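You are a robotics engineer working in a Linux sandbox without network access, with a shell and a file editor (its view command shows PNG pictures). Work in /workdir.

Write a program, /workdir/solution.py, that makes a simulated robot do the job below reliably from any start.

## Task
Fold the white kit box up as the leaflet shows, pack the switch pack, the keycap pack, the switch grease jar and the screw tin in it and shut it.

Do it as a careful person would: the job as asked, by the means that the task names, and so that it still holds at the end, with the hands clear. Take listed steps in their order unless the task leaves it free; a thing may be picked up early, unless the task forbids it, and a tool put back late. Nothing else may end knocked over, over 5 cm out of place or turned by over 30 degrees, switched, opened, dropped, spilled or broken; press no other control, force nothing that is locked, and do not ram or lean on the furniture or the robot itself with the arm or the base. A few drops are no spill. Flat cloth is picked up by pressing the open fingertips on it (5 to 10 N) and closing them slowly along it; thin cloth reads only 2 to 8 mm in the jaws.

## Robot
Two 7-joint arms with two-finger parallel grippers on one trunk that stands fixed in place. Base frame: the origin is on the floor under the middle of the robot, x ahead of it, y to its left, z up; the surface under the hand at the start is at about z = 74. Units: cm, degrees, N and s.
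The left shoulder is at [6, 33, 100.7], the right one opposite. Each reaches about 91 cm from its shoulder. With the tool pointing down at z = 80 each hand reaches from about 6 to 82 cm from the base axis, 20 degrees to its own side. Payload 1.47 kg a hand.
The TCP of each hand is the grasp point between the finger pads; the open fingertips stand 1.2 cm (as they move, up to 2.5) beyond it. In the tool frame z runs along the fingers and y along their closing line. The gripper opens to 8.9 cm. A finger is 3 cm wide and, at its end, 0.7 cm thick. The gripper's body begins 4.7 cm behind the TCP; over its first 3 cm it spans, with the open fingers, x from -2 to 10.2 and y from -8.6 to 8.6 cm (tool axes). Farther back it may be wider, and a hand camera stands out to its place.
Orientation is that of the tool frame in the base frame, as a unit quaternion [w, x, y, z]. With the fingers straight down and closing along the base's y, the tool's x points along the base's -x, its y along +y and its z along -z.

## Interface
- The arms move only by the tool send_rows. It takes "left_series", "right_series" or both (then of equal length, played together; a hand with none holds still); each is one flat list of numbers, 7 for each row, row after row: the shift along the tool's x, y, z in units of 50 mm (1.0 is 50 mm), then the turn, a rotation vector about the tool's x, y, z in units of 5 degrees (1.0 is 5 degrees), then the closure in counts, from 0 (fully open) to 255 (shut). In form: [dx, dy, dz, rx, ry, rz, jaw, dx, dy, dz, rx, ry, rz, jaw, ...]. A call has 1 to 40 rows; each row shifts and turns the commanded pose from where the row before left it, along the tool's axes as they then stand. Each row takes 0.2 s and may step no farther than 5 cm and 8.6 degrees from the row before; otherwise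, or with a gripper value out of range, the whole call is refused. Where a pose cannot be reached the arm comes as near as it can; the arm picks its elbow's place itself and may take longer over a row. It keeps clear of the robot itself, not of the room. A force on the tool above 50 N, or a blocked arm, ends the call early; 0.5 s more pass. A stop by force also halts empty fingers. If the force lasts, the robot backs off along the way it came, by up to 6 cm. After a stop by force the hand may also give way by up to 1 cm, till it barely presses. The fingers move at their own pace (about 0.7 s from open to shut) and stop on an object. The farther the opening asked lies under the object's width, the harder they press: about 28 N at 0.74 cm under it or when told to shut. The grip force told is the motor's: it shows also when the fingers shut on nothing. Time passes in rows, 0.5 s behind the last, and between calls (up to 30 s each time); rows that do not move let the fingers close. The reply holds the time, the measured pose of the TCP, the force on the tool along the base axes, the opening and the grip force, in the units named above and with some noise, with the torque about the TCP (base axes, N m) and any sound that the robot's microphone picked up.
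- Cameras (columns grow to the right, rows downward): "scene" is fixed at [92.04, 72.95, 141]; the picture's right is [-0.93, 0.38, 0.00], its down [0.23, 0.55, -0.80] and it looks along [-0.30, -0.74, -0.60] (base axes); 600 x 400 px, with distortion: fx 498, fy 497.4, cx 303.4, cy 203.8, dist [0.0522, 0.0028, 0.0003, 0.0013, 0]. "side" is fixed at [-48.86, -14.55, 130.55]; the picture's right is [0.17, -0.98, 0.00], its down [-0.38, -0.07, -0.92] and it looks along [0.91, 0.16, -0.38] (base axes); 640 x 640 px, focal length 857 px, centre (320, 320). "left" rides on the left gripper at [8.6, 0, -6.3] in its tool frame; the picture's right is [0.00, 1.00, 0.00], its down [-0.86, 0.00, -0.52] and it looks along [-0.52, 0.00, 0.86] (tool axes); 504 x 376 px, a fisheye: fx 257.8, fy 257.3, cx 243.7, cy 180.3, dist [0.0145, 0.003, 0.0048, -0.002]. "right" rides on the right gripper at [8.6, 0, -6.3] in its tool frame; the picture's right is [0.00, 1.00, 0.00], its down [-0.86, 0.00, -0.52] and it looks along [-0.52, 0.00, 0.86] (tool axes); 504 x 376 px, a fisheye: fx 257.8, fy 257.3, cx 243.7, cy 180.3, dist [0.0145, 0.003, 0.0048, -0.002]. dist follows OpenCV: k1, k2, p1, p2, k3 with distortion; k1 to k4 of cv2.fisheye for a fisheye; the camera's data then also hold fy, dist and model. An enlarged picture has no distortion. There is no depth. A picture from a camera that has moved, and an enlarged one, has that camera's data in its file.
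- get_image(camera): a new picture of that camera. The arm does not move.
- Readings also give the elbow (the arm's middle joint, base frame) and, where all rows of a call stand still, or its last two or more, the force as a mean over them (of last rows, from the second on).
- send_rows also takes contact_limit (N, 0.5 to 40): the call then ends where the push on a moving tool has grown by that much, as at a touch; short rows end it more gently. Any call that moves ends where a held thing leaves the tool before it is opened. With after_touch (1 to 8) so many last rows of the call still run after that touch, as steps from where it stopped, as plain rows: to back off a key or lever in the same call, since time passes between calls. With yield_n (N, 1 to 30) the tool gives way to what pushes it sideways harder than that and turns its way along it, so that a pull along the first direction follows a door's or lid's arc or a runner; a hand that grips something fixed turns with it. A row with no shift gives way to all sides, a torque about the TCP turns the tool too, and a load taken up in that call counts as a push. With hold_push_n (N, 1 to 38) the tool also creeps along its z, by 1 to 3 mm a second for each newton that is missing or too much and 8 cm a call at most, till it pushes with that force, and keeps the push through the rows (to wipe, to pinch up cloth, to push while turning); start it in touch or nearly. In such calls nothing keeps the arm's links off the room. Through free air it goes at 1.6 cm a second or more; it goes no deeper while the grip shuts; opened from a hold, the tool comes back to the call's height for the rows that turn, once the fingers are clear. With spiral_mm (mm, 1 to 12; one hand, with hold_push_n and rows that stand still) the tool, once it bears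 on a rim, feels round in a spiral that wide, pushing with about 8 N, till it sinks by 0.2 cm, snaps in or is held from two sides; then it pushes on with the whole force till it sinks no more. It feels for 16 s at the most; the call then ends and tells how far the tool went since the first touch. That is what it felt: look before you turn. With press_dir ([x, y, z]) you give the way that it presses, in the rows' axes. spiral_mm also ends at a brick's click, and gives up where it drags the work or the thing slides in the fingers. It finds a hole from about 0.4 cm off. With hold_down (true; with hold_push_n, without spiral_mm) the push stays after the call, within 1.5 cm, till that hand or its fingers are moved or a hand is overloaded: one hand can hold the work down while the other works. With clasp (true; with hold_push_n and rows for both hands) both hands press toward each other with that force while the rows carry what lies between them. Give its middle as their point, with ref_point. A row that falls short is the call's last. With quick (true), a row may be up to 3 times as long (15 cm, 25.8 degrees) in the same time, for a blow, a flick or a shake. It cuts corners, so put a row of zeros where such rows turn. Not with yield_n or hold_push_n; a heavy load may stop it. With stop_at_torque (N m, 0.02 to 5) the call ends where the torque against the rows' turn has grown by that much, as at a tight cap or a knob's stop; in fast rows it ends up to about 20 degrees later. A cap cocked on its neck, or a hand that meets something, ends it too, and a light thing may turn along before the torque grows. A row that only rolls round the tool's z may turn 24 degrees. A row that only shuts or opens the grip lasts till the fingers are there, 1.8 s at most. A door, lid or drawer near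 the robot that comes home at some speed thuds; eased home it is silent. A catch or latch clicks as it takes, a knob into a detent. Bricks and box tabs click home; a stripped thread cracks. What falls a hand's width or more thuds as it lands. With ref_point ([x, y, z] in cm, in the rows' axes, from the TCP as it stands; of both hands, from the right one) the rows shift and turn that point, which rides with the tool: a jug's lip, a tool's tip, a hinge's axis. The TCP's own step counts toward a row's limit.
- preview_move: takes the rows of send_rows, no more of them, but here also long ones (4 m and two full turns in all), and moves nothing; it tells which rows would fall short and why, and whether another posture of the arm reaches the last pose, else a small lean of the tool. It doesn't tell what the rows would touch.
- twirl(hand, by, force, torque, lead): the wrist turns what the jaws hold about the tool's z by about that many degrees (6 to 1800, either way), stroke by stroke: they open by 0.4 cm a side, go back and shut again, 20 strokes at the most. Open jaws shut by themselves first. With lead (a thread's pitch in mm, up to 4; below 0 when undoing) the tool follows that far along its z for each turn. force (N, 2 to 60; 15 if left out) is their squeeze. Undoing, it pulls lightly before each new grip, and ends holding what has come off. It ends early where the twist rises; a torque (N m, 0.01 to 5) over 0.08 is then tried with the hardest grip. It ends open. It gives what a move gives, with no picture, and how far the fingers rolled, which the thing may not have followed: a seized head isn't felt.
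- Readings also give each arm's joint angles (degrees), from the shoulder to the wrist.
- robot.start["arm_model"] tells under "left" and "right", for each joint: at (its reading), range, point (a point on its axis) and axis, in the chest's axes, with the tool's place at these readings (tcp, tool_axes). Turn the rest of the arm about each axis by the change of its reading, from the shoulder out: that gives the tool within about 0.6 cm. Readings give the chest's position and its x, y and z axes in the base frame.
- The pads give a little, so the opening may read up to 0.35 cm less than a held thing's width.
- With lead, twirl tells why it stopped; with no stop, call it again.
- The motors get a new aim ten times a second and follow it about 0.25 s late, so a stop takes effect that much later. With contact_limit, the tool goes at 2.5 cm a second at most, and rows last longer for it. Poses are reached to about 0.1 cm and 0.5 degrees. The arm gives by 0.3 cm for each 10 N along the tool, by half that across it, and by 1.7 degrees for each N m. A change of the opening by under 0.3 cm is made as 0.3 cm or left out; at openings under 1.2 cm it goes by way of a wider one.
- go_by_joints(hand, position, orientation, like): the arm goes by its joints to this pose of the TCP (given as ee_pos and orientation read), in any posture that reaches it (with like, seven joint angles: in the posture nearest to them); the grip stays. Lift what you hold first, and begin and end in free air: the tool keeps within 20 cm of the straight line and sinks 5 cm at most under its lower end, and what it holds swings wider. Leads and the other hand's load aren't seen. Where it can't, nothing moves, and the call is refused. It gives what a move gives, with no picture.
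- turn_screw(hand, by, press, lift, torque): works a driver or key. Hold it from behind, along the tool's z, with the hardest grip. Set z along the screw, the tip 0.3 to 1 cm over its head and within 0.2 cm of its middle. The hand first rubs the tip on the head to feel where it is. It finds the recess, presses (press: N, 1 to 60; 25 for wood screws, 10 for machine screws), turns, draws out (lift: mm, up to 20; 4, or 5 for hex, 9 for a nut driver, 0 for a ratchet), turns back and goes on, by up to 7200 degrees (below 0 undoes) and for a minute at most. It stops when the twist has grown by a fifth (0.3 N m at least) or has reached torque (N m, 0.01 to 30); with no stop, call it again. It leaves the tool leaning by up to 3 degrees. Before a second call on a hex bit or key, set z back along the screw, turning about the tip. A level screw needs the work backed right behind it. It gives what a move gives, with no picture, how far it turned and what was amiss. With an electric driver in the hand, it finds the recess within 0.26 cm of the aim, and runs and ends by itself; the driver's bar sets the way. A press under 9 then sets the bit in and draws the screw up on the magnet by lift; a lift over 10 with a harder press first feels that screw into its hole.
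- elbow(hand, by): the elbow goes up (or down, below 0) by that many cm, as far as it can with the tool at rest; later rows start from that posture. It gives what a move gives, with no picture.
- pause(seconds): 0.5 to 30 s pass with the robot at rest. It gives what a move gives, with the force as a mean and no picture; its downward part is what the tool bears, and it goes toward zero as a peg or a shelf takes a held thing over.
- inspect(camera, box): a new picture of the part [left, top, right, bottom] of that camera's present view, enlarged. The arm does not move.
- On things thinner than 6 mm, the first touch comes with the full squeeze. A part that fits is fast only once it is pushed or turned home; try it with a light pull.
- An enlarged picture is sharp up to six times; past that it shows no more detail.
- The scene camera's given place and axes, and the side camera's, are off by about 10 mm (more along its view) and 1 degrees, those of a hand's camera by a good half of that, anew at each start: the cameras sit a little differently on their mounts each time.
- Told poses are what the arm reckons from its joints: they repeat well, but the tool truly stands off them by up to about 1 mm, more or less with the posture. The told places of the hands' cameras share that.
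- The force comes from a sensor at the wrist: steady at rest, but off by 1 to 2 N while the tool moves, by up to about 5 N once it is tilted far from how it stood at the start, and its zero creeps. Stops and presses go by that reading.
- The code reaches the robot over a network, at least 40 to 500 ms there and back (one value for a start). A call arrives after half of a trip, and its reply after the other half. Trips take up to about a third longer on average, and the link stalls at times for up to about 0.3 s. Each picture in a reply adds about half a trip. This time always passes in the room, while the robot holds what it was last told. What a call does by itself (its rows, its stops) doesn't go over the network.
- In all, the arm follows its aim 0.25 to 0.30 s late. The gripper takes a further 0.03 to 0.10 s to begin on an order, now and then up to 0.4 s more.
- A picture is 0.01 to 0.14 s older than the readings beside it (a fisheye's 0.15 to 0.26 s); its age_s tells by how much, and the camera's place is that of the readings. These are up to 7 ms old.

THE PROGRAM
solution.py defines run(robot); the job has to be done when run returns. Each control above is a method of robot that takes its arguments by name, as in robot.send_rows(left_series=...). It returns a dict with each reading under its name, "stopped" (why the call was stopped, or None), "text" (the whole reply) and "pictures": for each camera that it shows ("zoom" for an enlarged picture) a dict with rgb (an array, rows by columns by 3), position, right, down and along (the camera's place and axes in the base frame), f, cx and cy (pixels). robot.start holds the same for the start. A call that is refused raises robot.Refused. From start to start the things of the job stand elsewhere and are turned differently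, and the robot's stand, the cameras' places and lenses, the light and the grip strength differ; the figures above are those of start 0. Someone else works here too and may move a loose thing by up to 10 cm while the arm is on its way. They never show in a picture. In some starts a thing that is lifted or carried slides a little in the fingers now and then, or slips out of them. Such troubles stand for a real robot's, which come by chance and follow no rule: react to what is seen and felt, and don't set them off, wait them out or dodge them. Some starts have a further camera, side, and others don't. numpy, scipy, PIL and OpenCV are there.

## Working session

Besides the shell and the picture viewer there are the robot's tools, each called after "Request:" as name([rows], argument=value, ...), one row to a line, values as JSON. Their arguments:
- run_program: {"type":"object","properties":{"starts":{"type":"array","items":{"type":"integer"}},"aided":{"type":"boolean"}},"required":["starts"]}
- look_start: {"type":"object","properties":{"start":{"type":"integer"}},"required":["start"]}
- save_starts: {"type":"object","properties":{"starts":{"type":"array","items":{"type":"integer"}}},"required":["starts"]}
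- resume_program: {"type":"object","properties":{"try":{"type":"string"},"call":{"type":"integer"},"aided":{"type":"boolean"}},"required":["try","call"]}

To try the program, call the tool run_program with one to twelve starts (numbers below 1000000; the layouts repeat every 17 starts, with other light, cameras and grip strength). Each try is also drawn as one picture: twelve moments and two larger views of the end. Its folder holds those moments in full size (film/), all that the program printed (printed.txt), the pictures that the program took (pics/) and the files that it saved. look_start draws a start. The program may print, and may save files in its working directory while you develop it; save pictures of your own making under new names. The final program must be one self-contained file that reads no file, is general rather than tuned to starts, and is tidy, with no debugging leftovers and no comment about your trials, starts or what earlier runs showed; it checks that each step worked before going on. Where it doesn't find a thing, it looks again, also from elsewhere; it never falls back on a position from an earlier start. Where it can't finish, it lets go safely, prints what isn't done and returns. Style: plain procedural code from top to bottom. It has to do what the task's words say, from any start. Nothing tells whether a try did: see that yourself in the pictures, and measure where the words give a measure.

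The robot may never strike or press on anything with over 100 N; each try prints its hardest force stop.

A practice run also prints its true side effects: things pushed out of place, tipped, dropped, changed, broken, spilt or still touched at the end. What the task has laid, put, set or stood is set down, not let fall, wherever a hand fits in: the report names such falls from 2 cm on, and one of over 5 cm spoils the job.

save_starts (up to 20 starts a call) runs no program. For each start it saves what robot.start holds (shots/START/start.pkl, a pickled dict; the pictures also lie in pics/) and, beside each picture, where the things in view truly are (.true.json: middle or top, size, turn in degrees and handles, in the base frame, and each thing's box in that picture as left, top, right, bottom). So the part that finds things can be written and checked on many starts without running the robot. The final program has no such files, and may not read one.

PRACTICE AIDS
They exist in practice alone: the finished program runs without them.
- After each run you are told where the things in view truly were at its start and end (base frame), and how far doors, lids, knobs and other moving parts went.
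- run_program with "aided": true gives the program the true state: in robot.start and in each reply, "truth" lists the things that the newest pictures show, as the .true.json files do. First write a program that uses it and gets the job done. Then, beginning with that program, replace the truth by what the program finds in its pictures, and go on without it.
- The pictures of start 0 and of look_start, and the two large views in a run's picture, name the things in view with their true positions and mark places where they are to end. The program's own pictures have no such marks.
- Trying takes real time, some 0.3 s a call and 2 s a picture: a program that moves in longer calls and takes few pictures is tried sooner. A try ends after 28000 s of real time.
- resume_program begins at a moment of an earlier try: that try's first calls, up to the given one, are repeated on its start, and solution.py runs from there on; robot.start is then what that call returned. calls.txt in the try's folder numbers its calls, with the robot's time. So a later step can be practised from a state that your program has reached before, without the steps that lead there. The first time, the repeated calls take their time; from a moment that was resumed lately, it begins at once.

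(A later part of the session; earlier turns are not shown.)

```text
truly, parts that move: white kit box right back ear turns from 90 (shut) to 0 (open) degrees: 0 at the start, -8.7 to 172 on the way, 91.6 at the end; white kit box right lid wing turns from 90 (shut) to 0 (open) degrees: 0 at the start, 0 to 143.8 on the way, 87.8 at the end; white kit box right side turns from 90 (shut) to 0 (open) degrees: 0 at the start, 0 to 138.7 on the way, 89.5 at the end; white kit box back wall turns from 90 (shut) to 0 (open) degrees: -0 at the start, -0.1 to 87.6 on the way, 87.6 at the end; white kit box lid turns from 90 (shut) to 0 (open) degrees: -0 at the start, -0.8 to 95.7 on the way, 95.7 at the end; white kit box right front ear turns from 90 (shut) to 0 (open) degrees: -0 at the start, -8.7 to 129.1 on the way, 89.6 at the end; white kit box lid flap turns from 90 (shut) to 0 (open) degrees: 0 at the start, 0 to 129.3 on the way, 83.9 at the end; white kit box front wall turns from 90 (shut) to 0 (open) degrees: -0 at the start, -0 to 92.9 on the way, 89.5 at the end
The box is folded, packed and shut.

start 6003: the program ran to its end; ended at 1083 s after 580 calls; force stops 0; side effects: none; picture: runs/083_start6003/film.png
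truly, at the start (base frame, cm): white kit box middle [57.3, -11.8, 74.1], turned -138.0 degrees; switch pack middle [71.5, 8.6, 74.9], turned -114.0 degrees; white kit box inside top [57.4, -11.9, 74.3], turned -138.0 degrees; keycap pack middle [82.2, 7.6, 74.8], turned -113.0 degrees; switch grease jar middle [74.4, 0.8, 75.0], turned 104.0 degrees; screw tin middle [76.6, 17.5, 74.8], turned -41.0 degrees; white kit box inner wall middle [47.9, -1.4, 74.1], turned to -0.0 degrees (shut 90.0, open 0.0); white kit box right side middle [48.0, -20.2, 74.1], turned to 0.0 degrees (shut 90.0, open 0.0); white kit box wall top middle [49.7, -3.4, 74.1], turned to -0.0 degrees (shut 90.0, open 0.0); white kit box right front ear middle [42.1, -13.7, 74.1], turned to -0.0 degrees (shut 90.0, open 0.0); white kit box left front ear middle [60.8, 3.1, 74.1], turned to -0.0 degrees (shut 90.0, open 0.0); white kit box right back ear middle [53.7, -26.5, 74.1], turned to 0.0 degrees (shut 90.0, open 0.0); white kit box front wall middle [51.6, -5.4, 74.1], turned to -0.0 degrees (shut 90.0, open 0.0); white kit box right lid wing middle [60.1, -32.0, 74.1], turned to 0.0 degrees (shut 90.0, open 0.0); white kit box back wall middle [63.1, -18.2, 74.1], turned to -0.0 degrees (shut 90.0, open 0.0); white kit box left side middle [66.7, -3.4, 74.1], turned to 0.0 degrees (shut 90.0, open 0.0)
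truly, at the end (base frame, cm): white kit box middle [45.4, -9.8, 74.1], turned -129.0 degrees; switch pack middle [49.0, -5.9, 75.2], turned -39.0 degrees; white kit box inside top [45.5, -9.9, 74.3], turned -129.0 degrees; keycap pack middle [46.6, -10.0, 75.1], turned -39.0 degrees; switch grease jar middle [40.8, -12.6, 75.3], turned 114.0 degrees; screw tin middle [44.0, -15.5, 75.1], turned -48.0 degrees; white kit box lid middle [46.0, -10.2, 78.6], turned to 95.7 degrees (shut 90.0, open 0.0); white kit box wall top middle [40.9, -6.1, 79.0], turned to 81.4 degrees (shut 90.0, open 0.0); white kit box inner wall middle [41.2, -6.3, 76.7], turned to 97.7 degrees (shut 90.0, open 0.0); white kit box lid flap middle [41.5, -6.6, 76.3], turned to 83.9 degrees (shut 90.0, open 0.0); white kit box back wall middle [50.3, -13.8, 76.6], turned to 87.6 degrees (shut 90.0, open 0.0); white kit box front wall middle [40.6, -5.9, 76.6], turned to 89.5 degrees (shut 90.0, open 0.0); white kit box right lid wing middle [39.6, -17.7, 76.8], turned to 87.8 degrees (shut 90.0, open 0.0); white kit box left lid wing middle [51.9, -2.6, 76.8], turned to 90.6 degrees (shut 90.0, open 0.0); white kit box right front ear middle [36.3, -11.7, 76.6], turned to 89.6 degrees (shut 90.0, open 0.0); white kit box right back ear middle [45.2, -19.3, 76.6], turned to 89.5 degrees (shut 90.0, open 0.0)
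truly, parts that move: white kit box inner wall turns from 90 (shut) to 0 (open) degrees: -0 at the start, -0.3 to 107.5 on the way, 97.7 at the end; white kit box right side turns from 90 (shut) to 0 (open) degrees: 0 at the start, 0 to 138.8 on the way, 89.5 at the end; white kit box wall top turns from 90 (shut) to 0 (open) degrees: -0 at the start, -0.5 to 98.2 on the way, 81.4 at the end; white kit box right front ear turns from 90 (shut) to 0 (open) degrees: -0 at the start, -8.8 to 132.4 on the way, 89.6 at the end; white kit box left front ear turns from 90 (shut) to 0 (open) degrees: -0 at the start, -9.5 to 129.3 on the way, 89.6 at the end; white kit box right back ear turns from 90 (shut) to 0 (open) degrees: 0 at the start, -8.8 to 171.9 on the way, 89.5 at the end; white kit box front wall turns from 90 (shut) to 0 (open) degrees: -0 at the start, -0 to 93.3 on the way, 89.5 at the end; white kit box right lid wing turns from 90 (shut) to 0 (open) degrees: 0 at the start, 0 to 144.7 on the way, 87.8 at the end
The box is folded, packed and shut.

start 7219: the program ran to its end; ended at 1062 s after 531 calls; force stops 0; side effects: none; picture: runs/083_start7219/film.png
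truly, at the start (base frame, cm): white kit box middle [52.7, -7.2, 74.1], turned -139.0 degrees; switch pack middle [65.8, 9.1, 74.9], turned -143.0 degrees; white kit box inside top [52.8, -7.3, 74.3], turned -139.0 degrees; keycap pack middle [67.2, 19.9, 74.8], turned -39.0 degrees; switch grease jar middle [60.6, 12.9, 75.0], turned -80.0 degrees; screw tin middle [54.8, 16.1, 74.8], turned -49.0 degrees; white kit box right side middle [43.2, -15.4, 74.1], turned to 0.0 degrees (shut 90.0, open 0.0); white kit box right front ear middle [37.5, -8.8, 74.1], turned to -0.0 degrees (shut 90.0, open 0.0); white kit box front wall middle [47.1, -0.7, 74.1], turned to -0.0 degrees (shut 90.0, open 0.0); white kit box wall top middle [45.3, 1.4, 74.1], turned to -0.0 degrees (shut 90.0, open 0.0); white kit box inner wall middle [43.6, 3.4, 74.1], turned to -0.0 degrees (shut 90.0, open 0.0); white kit box right back ear middle [48.8, -21.9, 74.1], turned to 0.0 degrees (shut 90.0, open 0.0); white kit box back wall middle [58.3, -13.7, 74.1], turned to -0.0 degrees (shut 90.0, open 0.0); white kit box left side middle [62.2, 1.0, 74.1], turned to 0.0 degrees (shut 90.0, open 0.0); white kit box left front ear middle [56.5, 7.6, 74.1], turned to -0.0 degrees (shut 90.0, open 0.0); white kit box right lid wing middle [55.1, -27.5, 74.1], turned to 0.0 degrees (shut 90.0, open 0.0)
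truly, at the end (base frame, cm): white kit box middle [37.2, -5.1, 74.1], turned -125.0 degrees; switch pack middle [40.5, -0.9, 75.2], turned 145.0 degrees; white kit box inside top [37.3, -5.2, 74.3], turned -125.0 degrees; keycap pack middle [38.3, -5.2, 75.1], turned -35.0 degrees; switch grease jar middle [32.9, -8.4, 75.3], turned -91.0 degrees; screw tin middle [36.1, -10.9, 75.1], turned -54.0 degrees; white kit box lid middle [37.7, -5.5, 78.6], turned to 95.7 degrees (shut 90.0, open 0.0); white kit box wall top middle [32.4, -1.7, 79.0], turned to 80.9 degrees (shut 90.0, open 0.0); white kit box inner wall middle [32.7, -2.0, 76.7], turned to 98.2 degrees (shut 90.0, open 0.0); white kit box lid flap middle [33.1, -2.2, 76.3], turned to 83.9 degrees (shut 90.0, open 0.0); white kit box front wall middle [32.1, -1.6, 76.6], turned to 89.5 degrees (shut 90.0, open 0.0); white kit box back wall middle [42.3, -8.8, 76.6], turned to 87.6 degrees (shut 90.0, open 0.0); white kit box right lid wing middle [31.9, -13.4, 76.8], turned to 87.8 degrees (shut 90.0, open 0.0); white kit box left lid wing middle [43.2, 2.4, 76.8], turned to 91.0 degrees (shut 90.0, open 0.0); white kit box right front ear middle [28.2, -7.6, 76.6], turned to 89.6 degrees (shut 90.0, open 0.0); white kit box left front ear middle [36.6, 4.1, 76.6], turned to 89.6 degrees (shut 90.0, open 0.0)
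truly, parts that move: white kit box right side turns from 90 (shut) to 0 (open) degrees: 0 at the start, 0 to 140 on the way, 89.5 at the end; white kit box right front ear turns from 90 (shut) to 0 (open) degrees: -0 at the start, -11.4 to 128 on the way, 89.6 at the end; white kit box front wall turns from 90 (shut) to 0 (open) degrees: -0 at the start, -0 to 89.9 on the way, 89.5 at the end; white kit box wall top turns from 90 (shut) to 0 (open) degrees: -0 at the start, -0.1 to 97.2 on the way, 80.9 at the end; white kit box inner wall turns from 90 (shut) to 0 (open) degrees: -0 at the start, -0.6 to 107.2 on the way, 98.2 at the end; white kit box right back ear turns from 90 (shut) to 0 (open) degrees: 0 at the start, -11.4 to 169.8 on the way, 89.5 at the end; white kit box back wall turns from 90 (shut) to 0 (open) degrees: -0 at the start, -0.1 to 87.6 on the way, 87.6 at the end; white kit box left side turns from 90 (shut) to 0 (open) degrees: 0 at the start, 0 to 138.5 on the way, 89.5 at the end
The box is folded, packed and shut.

start 8346: the program ran to its end; ended at 1099 s after 558 calls; force stops 0; side effects: none; picture: runs/083_start8346/film.png
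truly, at the start (base frame, cm): white kit box middle [49.4, 0.0, 74.1], turned -133.0 degrees; switch pack middle [65.7, 14.8, 74.9], turned -147.0 degrees; white kit box inside top [49.5, -0.1, 74.3], turned -133.0 degrees; keycap pack middle [68.5, 25.3, 74.8], turned -75.0 degrees; switch grease jar middle [74.6, 28.8, 75.0], turned 33.0 degrees; screw tin middle [58.6, 21.8, 74.8], turned -170.0 degrees; white kit box back wall middle [55.7, -5.8, 74.1], turned to -0.0 degrees (shut 90.0, open 0.0); white kit box right back ear middle [47.2, -15.0, 74.1], turned to 0.0 degrees (shut 90.0, open 0.0); white kit box lid middle [61.6, -11.3, 74.1], turned to 0.0 degrees (shut 90.0, open 0.0); white kit box right lid wing middle [54.1, -19.9, 74.1], turned to 0.0 degrees (shut 90.0, open 0.0); white kit box right side middle [40.9, -9.3, 74.1], turned to 0.0 degrees (shut 90.0, open 0.0); white kit box lid flap middle [67.3, -16.4, 74.1], turned to 0.0 degrees (shut 90.0, open 0.0); white kit box left back ear middle [64.1, 3.5, 74.1], turned to 0.0 degrees (shut 90.0, open 0.0); white kit box front wall middle [43.1, 5.8, 74.1], turned to -0.0 degrees (shut 90.0, open 0.0); white kit box left lid wing middle [69.6, -3.0, 74.1], turned to -0.0 degrees (shut 90.0, open 0.0); white kit box right front ear middle [34.5, -3.4, 74.1], turned to 0.0 degrees (shut 90.0, open 0.0)
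truly, at the end (base frame, cm): white kit box middle [38.9, -3.6, 74.1], turned -123.0 degrees; switch pack middle [42.0, 0.8, 75.2], turned 147.0 degrees; white kit box inside top [39.1, -3.7, 74.3], turned -123.0 degrees; keycap pack middle [40.1, -3.6, 75.1], turned -33.0 degrees; switch grease jar middle [34.7, -6.7, 75.3], turned 20.0 degrees; screw tin middle [38.2, -9.4, 75.1], turned -173.0 degrees; white kit box lid middle [39.5, -4.0, 78.6], turned to 95.7 degrees (shut 90.0, open 0.0); white kit box wall top middle [34.0, -0.4, 79.0], turned to 81.7 degrees (shut 90.0, open 0.0); white kit box inner wall middle [34.3, -0.6, 76.7], turned to 97.4 degrees (shut 90.0, open 0.0); white kit box lid flap middle [34.7, -0.9, 76.3], turned to 83.9 degrees (shut 90.0, open 0.0); white kit box front wall middle [33.8, -0.2, 76.6], turned to 89.5 degrees (shut 90.0, open 0.0); white kit box back wall middle [44.2, -7.0, 76.6], turned to 87.6 degrees (shut 90.0, open 0.0); white kit box left front ear middle [38.0, 5.6, 76.6], turned to 89.6 degrees (shut 90.0, open 0.0); white kit box left lid wing middle [44.7, 4.2, 76.9], turned to 90.7 degrees (shut 90.0, open 0.0); white kit box right front ear middle [30.1, -6.5, 76.6], turned to 89.6 degrees (shut 90.0, open 0.0); white kit box right lid wing middle [34.0, -12.1, 76.9], turned to 87.8 degrees (shut 90.0, open 0.0)
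truly, parts that move: white kit box back wall turns from 90 (shut) to 0 (open) degrees: -0 at the start, -0.2 to 87.6 on the way, 87.6 at the end; white kit box right back ear turns from 90 (shut) to 0 (open) degrees: 0 at the start, -10.8 to 170.1 on the way, 90 at the end; white kit box lid turns from 90 (shut) to 0 (open) degrees: 0 at the start, -1.6 to 95.7 on the way, 95.7 at the end; white kit box right lid wing turns from 90 (shut) to 0 (open) degrees: 0 at the start, 0 to 146.4 on the way, 87.8 at the end; white kit box right side turns from 90 (shut) to 0 (open) degrees: 0 at the start, 0 to 139.7 on the way, 89.6 at the end; white kit box lid flap turns from 90 (shut) to 0 (open) degrees: 0 at the start, 0 to 128.9 on the way, 83.9 at the end; white kit box left back ear turns from 90 (shut) to 0 (open) degrees: 0 at the start, -7 to 171.1 on the way, 89.4 at the end; white kit box front wall turns from 90 (shut) to 0 (open) degrees: -0 at the start, -0 to 90.2 on the way, 89.5 at the end
The front wall does not stand as it should yet.
The box is folded, packed and shut.

start 9022: the program ran to its end; ended at 1041 s after 587 calls; force stops 0; side effects: none; picture: runs/083_start9022/film.png
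truly, at the start (base frame, cm): white kit box middle [45.2, -9.0, 74.1], turned -112.0 degrees; switch pack middle [75.8, 23.6, 74.9], turned 83.0 degrees; white kit box inside top [45.3, -9.1, 74.3], turned -112.0 degrees; keycap pack middle [70.3, 5.0, 74.8], turned 160.0 degrees; switch grease jar middle [66.5, 11.9, 75.0], turned -86.0 degrees; screw tin middle [58.0, 10.2, 74.8], turned -145.0 degrees; white kit box left front ear middle [41.8, 5.9, 74.1], turned to -0.0 degrees (shut 90.0, open 0.0); white kit box left side middle [49.9, 2.6, 74.1], turned to 0.0 degrees (shut 90.0, open 0.0); white kit box right front ear middle [32.3, -17.4, 74.1], turned to -0.0 degrees (shut 90.0, open 0.0); white kit box right side middle [40.4, -20.7, 74.1], turned to 0.0 degrees (shut 90.0, open 0.0); white kit box front wall middle [37.2, -5.8, 74.1], turned to -0.0 degrees (shut 90.0, open 0.0); white kit box wall top middle [34.7, -4.8, 74.1], turned to -0.0 degrees (shut 90.0, open 0.0); white kit box left back ear middle [57.8, -0.6, 74.1], turned to 0.0 degrees (shut 90.0, open 0.0); white kit box inner wall middle [32.2, -3.8, 74.1], turned to -0.0 degrees (shut 90.0, open 0.0); white kit box right back ear middle [48.3, -23.8, 74.1], turned to 0.0 degrees (shut 90.0, open 0.0); white kit box back wall middle [53.1, -12.2, 74.1], turned to -0.0 degrees (shut 90.0, open 0.0)
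truly, at the end (base frame, cm): white kit box middle [41.2, -7.0, 74.1], turned -130.0 degrees; switch pack middle [45.0, -3.1, 75.2], turned 141.0 degrees; white kit box inside top [41.3, -7.1, 74.3], turned -130.0 degrees; keycap pack middle [42.7, -7.1, 75.1], turned -39.0 degrees; switch grease jar middle [36.8, -9.7, 75.3], turned -95.0 degrees; screw tin middle [39.8, -12.6, 75.1], turned -155.0 degrees; white kit box lid middle [41.7, -7.4, 78.6], turned to 95.7 degrees (shut 90.0, open 0.0); white kit box wall top middle [36.7, -3.2, 79.0], turned to 82.0 degrees (shut 90.0, open 0.0); white kit box inner wall middle [37.0, -3.5, 76.7], turned to 97.0 degrees (shut 90.0, open 0.0); white kit box lid flap middle [37.3, -3.8, 76.3], turned to 83.9 degrees (shut 90.0, open 0.0); white kit box back wall middle [46.0, -11.0, 76.6], turned to 87.6 degrees (shut 90.0, open 0.0); white kit box front wall middle [36.4, -3.0, 76.6], turned to 89.5 degrees (shut 90.0, open 0.0); white kit box left lid wing middle [47.8, 0.2, 76.8], turned to 89.3 degrees (shut 90.0, open 0.0); white kit box right lid wing middle [35.4, -14.8, 76.8], turned to 87.8 degrees (shut 90.0, open 0.0); white kit box right back ear middle [40.9, -16.5, 76.6], turned to 89.4 degrees (shut 90.0, open 0.0); white kit box left back ear middle [50.5, -5.0, 76.6], turned to 89.4 degrees (shut 90.0, open 0.0)
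truly, parts that move: white kit box left front ear turns from 90 (shut) to 0 (open) degrees: -0 at the start, -7.4 to 132.6 on the way, 89.6 at the end; white kit box left side turns from 90 (shut) to 0 (open) degrees: 0 at the start, 0 to 138.1 on the way, 89.5 at the end; white kit box right front ear turns from 90 (shut) to 0 (open) degrees: -0 at the start, -7.6 to 130.7 on the way, 89.6 at the end; white kit box right side turns from 90 (shut) to 0 (open) degrees: 0 at the start, 0 to 138.2 on the way, 89.5 at the end; white kit box front wall turns from 90 (shut) to 0 (open) degrees: -0 at the start, -0 to 90.4 on the way, 89.5 at the end; white kit box wall top turns from 90 (shut) to 0 (open) degrees: -0 at the start, -0.6 to 98.2 on the way, 82 at the end; white kit box left back ear turns from 90 (shut) to 0 (open) degrees: 0 at the start, -7.3 to 170.9 on the way, 89.4 at the end; white kit box inner wall turns from 90 (shut) to 0 (open) degrees: -0 at the start, -0.3 to 107.5 on the way, 97 at the end
The box is folded, packed and shut.

start 12345: the program ran to its end; ended at 992 s after 542 calls; force stops 0; side effects: none; picture: runs/083_start12345/film.png
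truly, at the start (base frame, cm): white kit box middle [54.9, -20.7, 74.1], turned -137.0 degrees; switch pack middle [64.3, -2.8, 74.9], turned -39.0 degrees; white kit box inside top [55.0, -20.8, 74.3], turned -137.0 degrees; keycap pack middle [72.5, 0.6, 74.8], turned -86.0 degrees; switch grease jar middle [54.6, 1.6, 75.0], turned -69.0 degrees; screw tin middle [65.5, 7.3, 74.8], turned -32.0 degrees; white kit box right front ear middle [39.7, -22.8, 74.1], turned to -0.0 degrees (shut 90.0, open 0.0); white kit box right side middle [45.6, -29.2, 74.1], turned to 0.0 degrees (shut 90.0, open 0.0); white kit box front wall middle [49.0, -14.4, 74.1], turned to -0.0 degrees (shut 90.0, open 0.0); white kit box wall top middle [47.2, -12.4, 74.1], turned to -0.0 degrees (shut 90.0, open 0.0); white kit box inner wall middle [45.4, -10.4, 74.1], turned to -0.0 degrees (shut 90.0, open 0.0); white kit box right back ear middle [51.4, -35.5, 74.1], turned to 0.0 degrees (shut 90.0, open 0.0); white kit box back wall middle [60.7, -27.0, 74.1], turned to -0.0 degrees (shut 90.0, open 0.0); white kit box left front ear middle [58.1, -5.8, 74.1], turned to -0.0 degrees (shut 90.0, open 0.0); white kit box right lid wing middle [57.9, -40.9, 74.1], turned to 0.0 degrees (shut 90.0, open 0.0); white kit box left side middle [64.1, -12.2, 74.1], turned to 0.0 degrees (shut 90.0, open 0.0)
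truly, at the end (base frame, cm): white kit box middle [39.9, -15.2, 74.1], turned -130.0 degrees; switch pack middle [43.6, -11.4, 75.2], turned -39.0 degrees; white kit box inside top [40.0, -15.4, 74.3], turned -130.0 degrees; keycap pack middle [41.2, -15.3, 75.1], turned -39.0 degrees; switch grease jar middle [35.5, -18.1, 75.3], turned -68.0 degrees; screw tin middle [38.5, -20.9, 75.1], turned -42.0 degrees; white kit box lid middle [40.5, -15.7, 78.6], turned to 95.7 degrees (shut 90.0, open 0.0); white kit box wall top middle [35.4, -11.5, 79.0], turned to 81.7 degrees (shut 90.0, open 0.0); white kit box inner wall middle [35.7, -11.8, 76.7], turned to 97.4 degrees (shut 90.0, open 0.0); white kit box lid flap middle [36.0, -12.0, 76.3], turned to 83.9 degrees (shut 90.0, open 0.0); white kit box front wall middle [35.1, -11.3, 76.6], turned to 89.5 degrees (shut 90.0, open 0.0); white kit box back wall middle [44.7, -19.2, 76.6], turned to 87.6 degrees (shut 90.0, open 0.0); white kit box left lid wing middle [46.5, -8.1, 76.8], turned to 89.5 degrees (shut 90.0, open 0.0); white kit box right lid wing middle [34.1, -23.1, 76.8], turned to 87.8 degrees (shut 90.0, open 0.0); white kit box left front ear middle [40.0, -5.9, 76.6], turned to 89.6 degrees (shut 90.0, open 0.0); white kit box right front ear middle [30.8, -17.1, 76.6], turned to 89.6 degrees (shut 90.0, open 0.0)
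truly, parts that move: white kit box right front ear turns from 90 (shut) to 0 (open) degrees: -0 at the start, -6.9 to 128.1 on the way, 89.6 at the end; white kit box right side turns from 90 (shut) to 0 (open) degrees: 0 at the start, 0 to 137.9 on the way, 89.5 at the end; white kit box front wall turns from 90 (shut) to 0 (open) degrees: -0 at the start, -0 to 93.1 on the way, 89.5 at the end; white kit box wall top turns from 90 (shut) to 0 (open) degrees: -0 at the start, -0.5 to 98 on the way, 81.7 at the end; white kit box inner wall turns from 90 (shut) to 0 (open) degrees: -0 at the start, -0.5 to 109.2 on the way, 97.4 at the end; white kit box right back ear turns from 90 (shut) to 0 (open) degrees: 0 at the start, -6.9 to 170.1 on the way, 89.3 at the end; white kit box back wall turns from 90 (shut) to 0 (open) degrees: -0 at the start, -0.4 to 87.6 on the way, 87.6 at the end; white kit box left front ear turns from 90 (shut) to 0 (open) degrees: -0 at the start, -7.2 to 128.4 on the way, 89.6 at the end
The box is folded, packed and shut.

start 23456: the program ran to its end; ended at 1041 s after 553 calls; force stops 0; side effects: none; picture: runs/083_start23456/film.png
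truly, at the start (base frame, cm): white kit box middle [43.1, -17.9, 74.1], turned -80.0 degrees; switch pack middle [36.7, 7.1, 74.9], turned 129.0 degrees; white kit box inside top [43.3, -17.9, 74.3], turned -80.0 degrees; keycap pack middle [46.4, 5.8, 74.8], turned -97.0 degrees; switch grease jar middle [53.8, 22.8, 75.0], turned 82.0 degrees; screw tin middle [53.0, 5.3, 74.8], turned 20.0 degrees; kit box leaflet middle [68.5, 20.9, 87.3], turned -89.0 degrees; white kit box front wall middle [34.6, -19.5, 74.1], turned to -0.0 degrees (shut 90.0, open 0.0); white kit box back wall middle [51.5, -16.3, 74.1], turned to -0.0 degrees (shut 90.0, open 0.0); white kit box wall top middle [32.0, -19.9, 74.1], turned to -0.0 degrees (shut 90.0, open 0.0); white kit box right side middle [45.4, -30.3, 74.1], turned to 0.0 degrees (shut 90.0, open 0.0); white kit box inner wall middle [29.3, -20.4, 74.1], turned to -0.0 degrees (shut 90.0, open 0.0); white kit box left side middle [40.8, -5.5, 74.1], turned to 0.0 degrees (shut 90.0, open 0.0); white kit box right front ear middle [36.8, -31.8, 74.1], turned to -0.0 degrees (shut 90.0, open 0.0); white-top key switch middle [45.0, 49.0, 74.8], turned -92.0 degrees; thumb nut middle [50.7, 49.0, 74.6], turned 90.0 degrees
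truly, at the end (base frame, cm): white kit box middle [39.7, -15.3, 74.1], turned -124.0 degrees; switch pack middle [43.0, -11.0, 75.2], turned 147.0 degrees; white kit box inside top [39.8, -15.4, 74.3], turned -124.0 degrees; keycap pack middle [40.9, -15.3, 75.1], turned -33.0 degrees; switch grease jar middle [35.4, -18.5, 75.3], turned 62.0 degrees; screw tin middle [38.7, -21.1, 75.1], turned 56.0 degrees; white kit box lid middle [40.3, -15.7, 78.6], turned to 95.7 degrees (shut 90.0, open 0.0); white kit box wall top middle [34.9, -12.1, 79.0], turned to 81.8 degrees (shut 90.0, open 0.0); white kit box inner wall middle [35.2, -12.3, 76.7], turned to 97.2 degrees (shut 90.0, open 0.0); white kit box lid flap middle [35.6, -12.5, 76.3], turned to 83.9 degrees (shut 90.0, open 0.0); white kit box front wall middle [34.6, -11.9, 76.6], turned to 89.5 degrees (shut 90.0, open 0.0); white kit box back wall middle [44.9, -18.8, 76.6], turned to 87.6 degrees (shut 90.0, open 0.0); white kit box left front ear middle [38.9, -6.1, 76.6], turned to 89.6 degrees (shut 90.0, open 0.0); white kit box left lid wing middle [45.6, -7.5, 76.8], turned to 87.8 degrees (shut 90.0, open 0.0); white kit box right front ear middle [30.8, -18.1, 76.6], turned to 89.6 degrees (shut 90.0, open 0.0); white kit box right lid wing middle [34.7, -23.7, 76.8], turned to 87.8 degrees (shut 90.0, open 0.0)
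truly, parts that move: white kit box front wall turns from 90 (shut) to 0 (open) degrees: -0 at the start, -0.1 to 89.9 on the way, 89.5 at the end; white kit box back wall turns from 90 (shut) to 0 (open) degrees: -0 at the start, -0.1 to 87.6 on the way, 87.6 at the end; white kit box wall top turns from 90 (shut) to 0 (open) degrees: -0 at the start, -0 to 97.7 on the way, 81.8 at the end; white kit box right side turns from 90 (shut) to 0 (open) degrees: 0 at the start, 0 to 138.8 on the way, 89.5 at the end; white kit box inner wall turns from 90 (shut) to 0 (open) degrees: -0 at the start, -0 to 109.2 on the way, 97.2 at the end; white kit box left side turns from 90 (shut) to 0 (open) degrees: 0 at the start, 0 to 138.3 on the way, 89.5 at the end; white kit box right front ear turns from 90 (shut) to 0 (open) degrees: -0 at the start, -8.8 to 128 on the way, 89.6 at the end; white kit box left back ear turns from 90 (shut) to 0 (open) degrees: 0 at the start, -7.9 to 169.6 on the way, 89.4 at the end
What the left hand held slipped out of its fingers.
The box is folded, packed and shut.

start 34567: the program ran to its end; ended at 1137 s after 553 calls; force stops 0; side effects: none; picture: runs/083_start34567/film.png
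truly, at the start (base frame, cm): white kit box middle [41.3, -9.1, 74.1], turned -146.0 degrees; switch pack middle [59.9, 1.9, 74.9], turned -106.0 degrees; white kit box inside top [41.4, -9.3, 74.3], turned -146.0 degrees; keycap pack middle [59.5, 16.7, 74.8], turned -156.0 degrees; switch grease jar middle [55.4, 9.7, 75.0], turned -143.0 degrees; screw tin middle [71.2, 14.5, 74.8], turned -84.0 degrees; white kit box back wall middle [46.1, -16.2, 74.1], turned to -0.0 degrees (shut 90.0, open 0.0); white kit box lid middle [50.6, -22.9, 74.1], turned to -0.0 degrees (shut 90.0, open 0.0); white kit box right back ear middle [35.7, -23.2, 74.1], turned to 0.0 degrees (shut 90.0, open 0.0); white kit box right side middle [30.9, -16.2, 74.1], turned to 0.0 degrees (shut 90.0, open 0.0); white kit box right lid wing middle [41.3, -29.5, 74.1], turned to 0.0 degrees (shut 90.0, open 0.0); white kit box left back ear middle [56.5, -9.1, 74.1], turned to 0.0 degrees (shut 90.0, open 0.0); white kit box front wall middle [36.5, -2.0, 74.1], turned to -0.0 degrees (shut 90.0, open 0.0); white kit box lid flap middle [54.9, -29.2, 74.1], turned to 0.0 degrees (shut 90.0, open 0.0); white kit box left lid wing middle [60.3, -16.7, 74.1], turned to 0.0 degrees (shut 90.0, open 0.0); white kit box left side middle [51.7, -2.1, 74.1], turned to 0.0 degrees (shut 90.0, open 0.0)
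truly, at the end (base frame, cm): white kit box middle [37.3, -12.1, 74.1], turned -138.0 degrees; switch pack middle [41.3, -8.8, 75.2], turned -48.0 degrees; white kit box inside top [37.4, -12.2, 74.3], turned -138.0 degrees; keycap pack middle [38.4, -12.4, 75.1], turned -48.0 degrees; switch grease jar middle [32.3, -14.0, 75.3], turned -155.0 degrees; screw tin middle [34.9, -17.5, 75.1], turned -78.0 degrees; white kit box lid middle [37.7, -12.6, 78.6], turned to 95.7 degrees (shut 90.0, open 0.0); white kit box wall top middle [33.4, -7.7, 79.0], turned to 81.4 degrees (shut 90.0, open 0.0); white kit box inner wall middle [33.6, -8.0, 76.7], turned to 97.7 degrees (shut 90.0, open 0.0); white kit box lid flap middle [33.9, -8.3, 76.3], turned to 83.9 degrees (shut 90.0, open 0.0); white kit box back wall middle [41.4, -16.8, 76.6], turned to 87.6 degrees (shut 90.0, open 0.0); white kit box front wall middle [33.2, -7.5, 76.6], turned to 89.5 degrees (shut 90.0, open 0.0); white kit box right lid wing middle [30.3, -19.0, 76.8], turned to 87.8 degrees (shut 90.0, open 0.0); white kit box right front ear middle [28.0, -12.5, 76.6], turned to 89.6 degrees (shut 90.0, open 0.0); white kit box left lid wing middle [44.9, -6.0, 76.8], turned to 89.1 degrees (shut 90.0, open 0.0); white kit box right back ear middle [35.6, -21.4, 76.6], turned to 89.4 degrees (shut 90.0, open 0.0)
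truly, parts that move: white kit box back wall turns from 90 (shut) to 0 (open) degrees: -0 at the start, -0.1 to 87.6 on the way, 87.6 at the end; white kit box lid turns from 90 (shut) to 0 (open) degrees: -0 at the start, -0.2 to 95.8 on the way, 95.7 at the end; white kit box right back ear turns from 90 (shut) to 0 (open) degrees: 0 at the start, -10.7 to 172 on the way, 89.4 at the end; white kit box right side turns from 90 (shut) to 0 (open) degrees: 0 at the start, 0 to 139.7 on the way, 89.6 at the end; white kit box right lid wing turns from 90 (shut) to 0 (open) degrees: 0 at the start, 0 to 143.9 on the way, 87.8 at the end; white kit box left back ear turns from 90 (shut) to 0 (open) degrees: 0 at the start, -11.2 to 167.8 on the way, 89.4 at the end; white kit box front wall turns from 90 (shut) to 0 (open) degrees: -0 at the start, -0 to 92.7 on the way, 89.5 at the end; white kit box lid flap turns from 90 (shut) to 0 (open) degrees: 0 at the start, 0 to 126.4 on the way, 83.9 at the end
What the left hand held slipped out of its fingers.
The box is folded, packed and shut.

start 45680: the program ran to its end; ended at 1073 s after 582 calls; force stops 0; side effects: none; picture: runs/083_start45680/film.png
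truly, at the start (base frame, cm): white kit box middle [57.2, -13.8, 74.1], turned -135.0 degrees; switch pack middle [80.0, 8.3, 74.9], turned -21.0 degrees; white kit box inside top [57.3, -13.9, 74.3], turned -135.0 degrees; keycap pack middle [66.4, 7.5, 74.8], turned 141.0 degrees; switch grease jar middle [86.8, 14.8, 75.0], turned -174.0 degrees; screw tin middle [75.9, -1.9, 74.8], turned -38.0 degrees; white kit box right front ear middle [42.1, -16.5, 74.1], turned to -0.0 degrees (shut 90.0, open 0.0); white kit box inner wall middle [47.3, -3.9, 74.1], turned to -0.0 degrees (shut 90.0, open 0.0); white kit box right side middle [48.3, -22.7, 74.1], turned to 0.0 degrees (shut 90.0, open 0.0); white kit box left front ear middle [59.9, 1.3, 74.1], turned to -0.0 degrees (shut 90.0, open 0.0); white kit box wall top middle [49.2, -5.8, 74.1], turned to -0.0 degrees (shut 90.0, open 0.0); white kit box front wall middle [51.1, -7.7, 74.1], turned to -0.0 degrees (shut 90.0, open 0.0); white kit box right back ear middle [54.3, -28.7, 74.1], turned to 0.0 degrees (shut 90.0, open 0.0); white kit box back wall middle [63.2, -19.9, 74.1], turned to -0.0 degrees (shut 90.0, open 0.0); white kit box left side middle [66.1, -4.9, 74.1], turned to 0.0 degrees (shut 90.0, open 0.0); white kit box right lid wing middle [61.0, -33.9, 74.1], turned to 0.0 degrees (shut 90.0, open 0.0)
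truly, at the end (base frame, cm): white kit box middle [49.0, -12.3, 74.1], turned -133.0 degrees; switch pack middle [52.9, -8.5, 75.2], turned -43.0 degrees; white kit box inside top [49.1, -12.4, 74.3], turned -133.0 degrees; keycap pack middle [50.1, -12.4, 75.1], turned 137.0 degrees; switch grease jar middle [44.4, -14.9, 75.3], turned 173.0 degrees; screw tin middle [47.3, -17.9, 75.1], turned -26.0 degrees; white kit box lid middle [49.5, -12.8, 78.6], turned to 95.6 degrees (shut 90.0, open 0.0); white kit box wall top middle [44.7, -8.3, 79.0], turned to 87.2 degrees (shut 90.0, open 0.0); white kit box inner wall middle [45.0, -8.6, 76.6], turned to 91.9 degrees (shut 90.0, open 0.0); white kit box lid flap middle [45.3, -8.9, 76.4], turned to 84.1 degrees (shut 90.0, open 0.0); white kit box front wall middle [44.5, -8.1, 76.6], turned to 89.4 degrees (shut 90.0, open 0.0); white kit box back wall middle [53.6, -16.6, 76.6], turned to 87.6 degrees (shut 90.0, open 0.0); white kit box right front ear middle [39.8, -13.6, 76.6], turned to 89.6 degrees (shut 90.0, open 0.0); white kit box left front ear middle [49.7, -3.0, 76.6], turned to 89.6 degrees (shut 90.0, open 0.0); white kit box right lid wing middle [42.7, -19.8, 76.9], turned to 87.8 degrees (shut 90.0, open 0.0); white kit box left lid wing middle [56.0, -5.6, 76.9], turned to 91.1 degrees (shut 90.0, open 0.0)
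truly, parts that move: white kit box right front ear turns from 90 (shut) to 0 (open) degrees: -0 at the start, -10 to 129.5 on the way, 89.6 at the end; white kit box inner wall turns from 90 (shut) to 0 (open) degrees: -0 at the start, -0 to 109.1 on the way, 91.9 at the end; white kit box right side turns from 90 (shut) to 0 (open) degrees: 0 at the start, 0 to 139.3 on the way, 89.6 at the end; white kit box left front ear turns from 90 (shut) to 0 (open) degrees: -0 at the start, -7.5 to 130.4 on the way, 89.6 at the end; white kit box wall top turns from 90 (shut) to 0 (open) degrees: -0 at the start, -0.2 to 98 on the way, 87.2 at the end; white kit box front wall turns from 90 (shut) to 0 (open) degrees: -0 at the start, -0.1 to 92.4 on the way, 89.4 at the end; white kit box right back ear turns from 90 (shut) to 0 (open) degrees: 0 at the start, -10 to 169.9 on the way, 89.5 at the end; white kit box back wall turns from 90 (shut) to 0 (open) degrees: -0 at the start, -0.1 to 87.6 on the way, 87.6 at the end
The box is folded, packed and shut.

start 56789: the program ran to its end; ended at 1122 s after 575 calls; force stops 0; side effects: none; picture: runs/083_start56789/film.png
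truly, at the start (base frame, cm): white kit box middle [53.4, -11.2, 74.1], turned -141.0 degrees; switch pack middle [73.4, 1.1, 74.9], turned -156.0 degrees; white kit box inside top [53.5, -11.4, 74.3], turned -141.0 degrees; keycap pack middle [87.6, 13.3, 74.8], turned -11.0 degrees; switch grease jar middle [70.0, 16.4, 75.0], turned -173.0 degrees; screw tin middle [77.6, 17.8, 74.8], turned 48.0 degrees; white kit box back wall middle [58.8, -17.9, 74.1], turned to -0.0 degrees (shut 90.0, open 0.0); white kit box lid middle [63.9, -24.1, 74.1], turned to -0.0 degrees (shut 90.0, open 0.0); white kit box right back ear middle [49.1, -25.8, 74.1], turned to 0.0 degrees (shut 90.0, open 0.0); white kit box right lid wing middle [55.2, -31.6, 74.1], turned to 0.0 degrees (shut 90.0, open 0.0); white kit box lid flap middle [68.7, -30.1, 74.1], turned to 0.0 degrees (shut 90.0, open 0.0); white kit box left lid wing middle [73.0, -17.1, 74.1], turned to 0.0 degrees (shut 90.0, open 0.0); white kit box left back ear middle [68.5, -9.9, 74.1], turned to 0.0 degrees (shut 90.0, open 0.0); white kit box right side middle [43.7, -19.2, 74.1], turned to 0.0 degrees (shut 90.0, open 0.0); white kit box left side middle [63.2, -3.3, 74.1], turned to 0.0 degrees (shut 90.0, open 0.0); white kit box front wall middle [48.0, -4.6, 74.1], turned to -0.0 degrees (shut 90.0, open 0.0)
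truly, at the end (base frame, cm): white kit box middle [44.5, -10.4, 74.1], turned -130.0 degrees; switch pack middle [48.2, -6.4, 75.2], turned -40.0 degrees; white kit box inside top [44.6, -10.5, 74.3], turned -130.0 degrees; keycap pack middle [45.9, -10.4, 75.1], turned 140.0 degrees; switch grease jar middle [39.9, -13.0, 75.3], turned 177.0 degrees; screw tin middle [42.9, -15.8, 75.1], turned 45.0 degrees; white kit box lid middle [45.0, -10.8, 78.6], turned to 95.8 degrees (shut 90.0, open 0.0); white kit box wall top middle [40.0, -6.6, 79.0], turned to 82.3 degrees (shut 90.0, open 0.0); white kit box inner wall middle [40.2, -6.9, 76.7], turned to 96.8 degrees (shut 90.0, open 0.0); white kit box lid flap middle [40.6, -7.2, 76.3], turned to 83.9 degrees (shut 90.0, open 0.0); white kit box back wall middle [49.3, -14.4, 76.6], turned to 87.6 degrees (shut 90.0, open 0.0); white kit box front wall middle [39.7, -6.4, 76.6], turned to 89.4 degrees (shut 90.0, open 0.0); white kit box left lid wing middle [51.1, -3.2, 76.8], turned to 87.8 degrees (shut 90.0, open 0.0); white kit box left back ear middle [53.7, -8.4, 76.6], turned to 89.4 degrees (shut 90.0, open 0.0); white kit box left front ear middle [44.6, -1.1, 76.6], turned to 89.6 degrees (shut 90.0, open 0.0); white kit box right lid wing middle [38.6, -18.2, 76.8], turned to 87.8 degrees (shut 90.0, open 0.0)
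truly, parts that move: white kit box back wall turns from 90 (shut) to 0 (open) degrees: -0 at the start, -0.2 to 87.6 on the way, 87.6 at the end; white kit box lid turns from 90 (shut) to 0 (open) degrees: -0 at the start, -1.1 to 95.8 on the way, 95.8 at the end; white kit box right back ear turns from 90 (shut) to 0 (open) degrees: 0 at the start, -6.1 to 170.1 on the way, 89.6 at the end; white kit box right lid wing turns from 90 (shut) to 0 (open) degrees: 0 at the start, 0 to 141.5 on the way, 87.8 at the end; white kit box lid flap turns from 90 (shut) to 0 (open) degrees: 0 at the start, 0 to 124 on the way, 83.9 at the end; white kit box left lid wing turns from 90 (shut) to 0 (open) degrees: 0 at the start, 0 to 150.6 on the way, 87.8 at the end; white kit box left back ear turns from 90 (shut) to 0 (open) degrees: 0 at the start, -8 to 172 on the way, 89.4 at the end; white kit box right side turns from 90 (shut) to 0 (open) degrees: 0 at the start, 0 to 137.5 on the way, 89.5 at the end
The box is folded, packed and shut.
```

```bash
cd /workdir; cat src/6_shut.py; cat src/7_run.py
```

```text
# ---------------------------------------------------------------------------------- shutting

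def ridge(wall, lid):
    """The fold between lid and flap, with the back wall and the lid at these angles to the table."""
    return BACK + 4.5 * U + 4.83 * spoke(V, wall) + 11.29 * spoke(V, lid)


def behind_lid(wall, lid, lean, width, back=3.0):
    """The pose with the jaws astride the ridge and the rear finger on the lid, that far back from it."""
    along = leaning(V, lean)
    way = along if lid < 90 - lean else -spoke(V, lid)
    point = ridge(wall, lid) + CARD / 2 * spoke(V, lid - 90) + back * way
    return (*pose(point, along, U, (0, -width / 2, tip_length(width))), width)


def astride(wall, lid, flap):
    """The same, with the front finger holding the flap bent to an angle."""
    _, across, up = -3 * spoke(V, lid) - 2.6 * spoke(V, lid + flap) + CARD / 2 * (
        spoke(V, lid - 90) - spoke(V, lid + flap - 90))
    return behind_lid(wall, lid, -np.degrees(np.arctan2(up, across)), np.hypot(across, up))


def swing_lid_shut():
    """Swings the lid over, steers its flap in behind the front wall and presses it down."""
    first = S.angle["back wall"] - 3, S.angle["lid"] - 3
    jaws("right", OPEN)
    position, axes, _ = behind_lid(*first, 25, OPEN, 1.5)
    travel("right", (position + turn(UP, S.box[2]) @ V * 1.5, axes), 19)
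    swing = [(a, a, 25, 1.5) for a in span(first[0], 61, 4)] + [
        (66, 68, 24, 1.7), (73, 77, 22, 1.9), (81, 87, 20, 2.2), (87, 96, 20, 2.5), (90, 105, 20, 2.8),
        (90, 115, 20, 3), (90, 125, 20, 3), (90, 135, 20, 3), (90, 135, 20, 3)]
    swing = [(wall, max(lid, min(wall + first[1] - first[0], 135)), *rest) for wall, lid, *rest in swing]
    tuck = ((90, 135, 72), (90, 135, 72), (88, 140, 78), (86, 145, 83), (84, 149, 87), (82, 153, 90),
            (82, 153, 90), (80, 157, 93), (79, 160, 95), (79, 163, 95), (79, 163, 95))
    for poses in ([behind_lid(wall, lid, lean, OPEN, back) for wall, lid, lean, back in swing],
                  [behind_lid(90, 135, 20, width) for width in span(OPEN, 4.8, 0.6)],
                  [astride(*angles) for angles in tuck],
                  [behind_lid(82, 165, -15, 4.2), behind_lid(84, 167, 0, 4.5), behind_lid(86, 170, 10, 4.5)]):
        move("right", poses, step=1, degrees=4)
    move("right", [behind_lid(88, a, 10, 4.5) for a in range(172, 186, 2)], step=0.4, contact_limit=10)
    lift_off("right", 8)


def is_shut():
    """Whether the back wall stands up and the lid lies so low that the sides' cut edges show beside it."""
    picture = look("left", 17 * UP, V)
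    along = np.linspace(-1, 1, 15)[:, None]
    rims = [fold_angle(picture, lambda u: (side * u, -2.7, WALL) + 2.7 * along * V, span(9.4, 11.2, 0.05))
            for side in (1, -1)]
    return all(rims) and green(colours(picture, placed((0, 7.6, WALL) + 8 * along * U, S.box))).mean() > 0.8


def press_lid():
    """Presses the lid home with the left fingers and holds it there, since a fresh crease springs back."""
    travel("left", pose((0, -3.5, WALL + 4), -UP, V))
    touch("left", 4.2, 6)
    S.reply = S.robot.pause(seconds=6)
    lift_off("left", 4)


def shut_lid():
    for _ in range(3):
        hold("left", np.array([-7, -5.75, WALL]), leaning((-0.6, -1, 0), 30), -V, 18, (-FINGER, 0, TIP))
        swing_lid_shut()
        let_go("left")
        if is_shut():
            break
        S.angle["lid"] = fold_angle(look("right", np.array([16, 6, 24]), U),
                                    lambda a: flap_edge(S.angle["back wall"], a), span(20, 140, 0.25))
        if not S.angle["lid"]:      # the flap's edge is out of sight, down in the box
            break
    else:
        raise Stuck("the lid's flap did not go into the box")
    for _ in range(3):
        press_lid()
        if is_shut():
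            return
    raise Stuck("the lid did not stay shut")


# ---------------------------------------------------------------------------------- the job

def stand_down():
    """Sets down whatever a hand carries, lets go of the box and raises both hands."""
    for hand in S.aim:
        try:
            if S.width[hand] == 0 and opening(hand) > 1.5:
                touch(hand, tip(hand)[2] - GRIP_LOW, holding=True)
            withdraw(hand)
        except (Stuck, S.robot.Refused) as trouble:
            print(f"The {hand} hand could not be taken clear: {trouble}.")


def run(robot):
    steps = [(set_out, "find the blank"),
             (fold_sides, "fold the sides up"),
             (fold_ears, "fold the four ears in"),
             (fold_front, "roll and lock the front wall"),
             (press_left_ear, "square the left back ear"),
             (fold_wings_and_flap, "fold the lid's wings and flap"),
             (fold_back_wall, "fold the back wall"),
             (pack_things, "pack the four things"),
             (shut_lid, "shut the lid")]
    wake(robot)
    for number, (step, _) in enumerate(steps):
        try:
            step()
        except (Stuck, robot.Refused) as trouble:
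            print(f"Stopped: {trouble}. Not done: {'; '.join(words for _, words in steps[number:])}.")
            stand_down()
            return
    print("The box is folded, packed and shut.")
```

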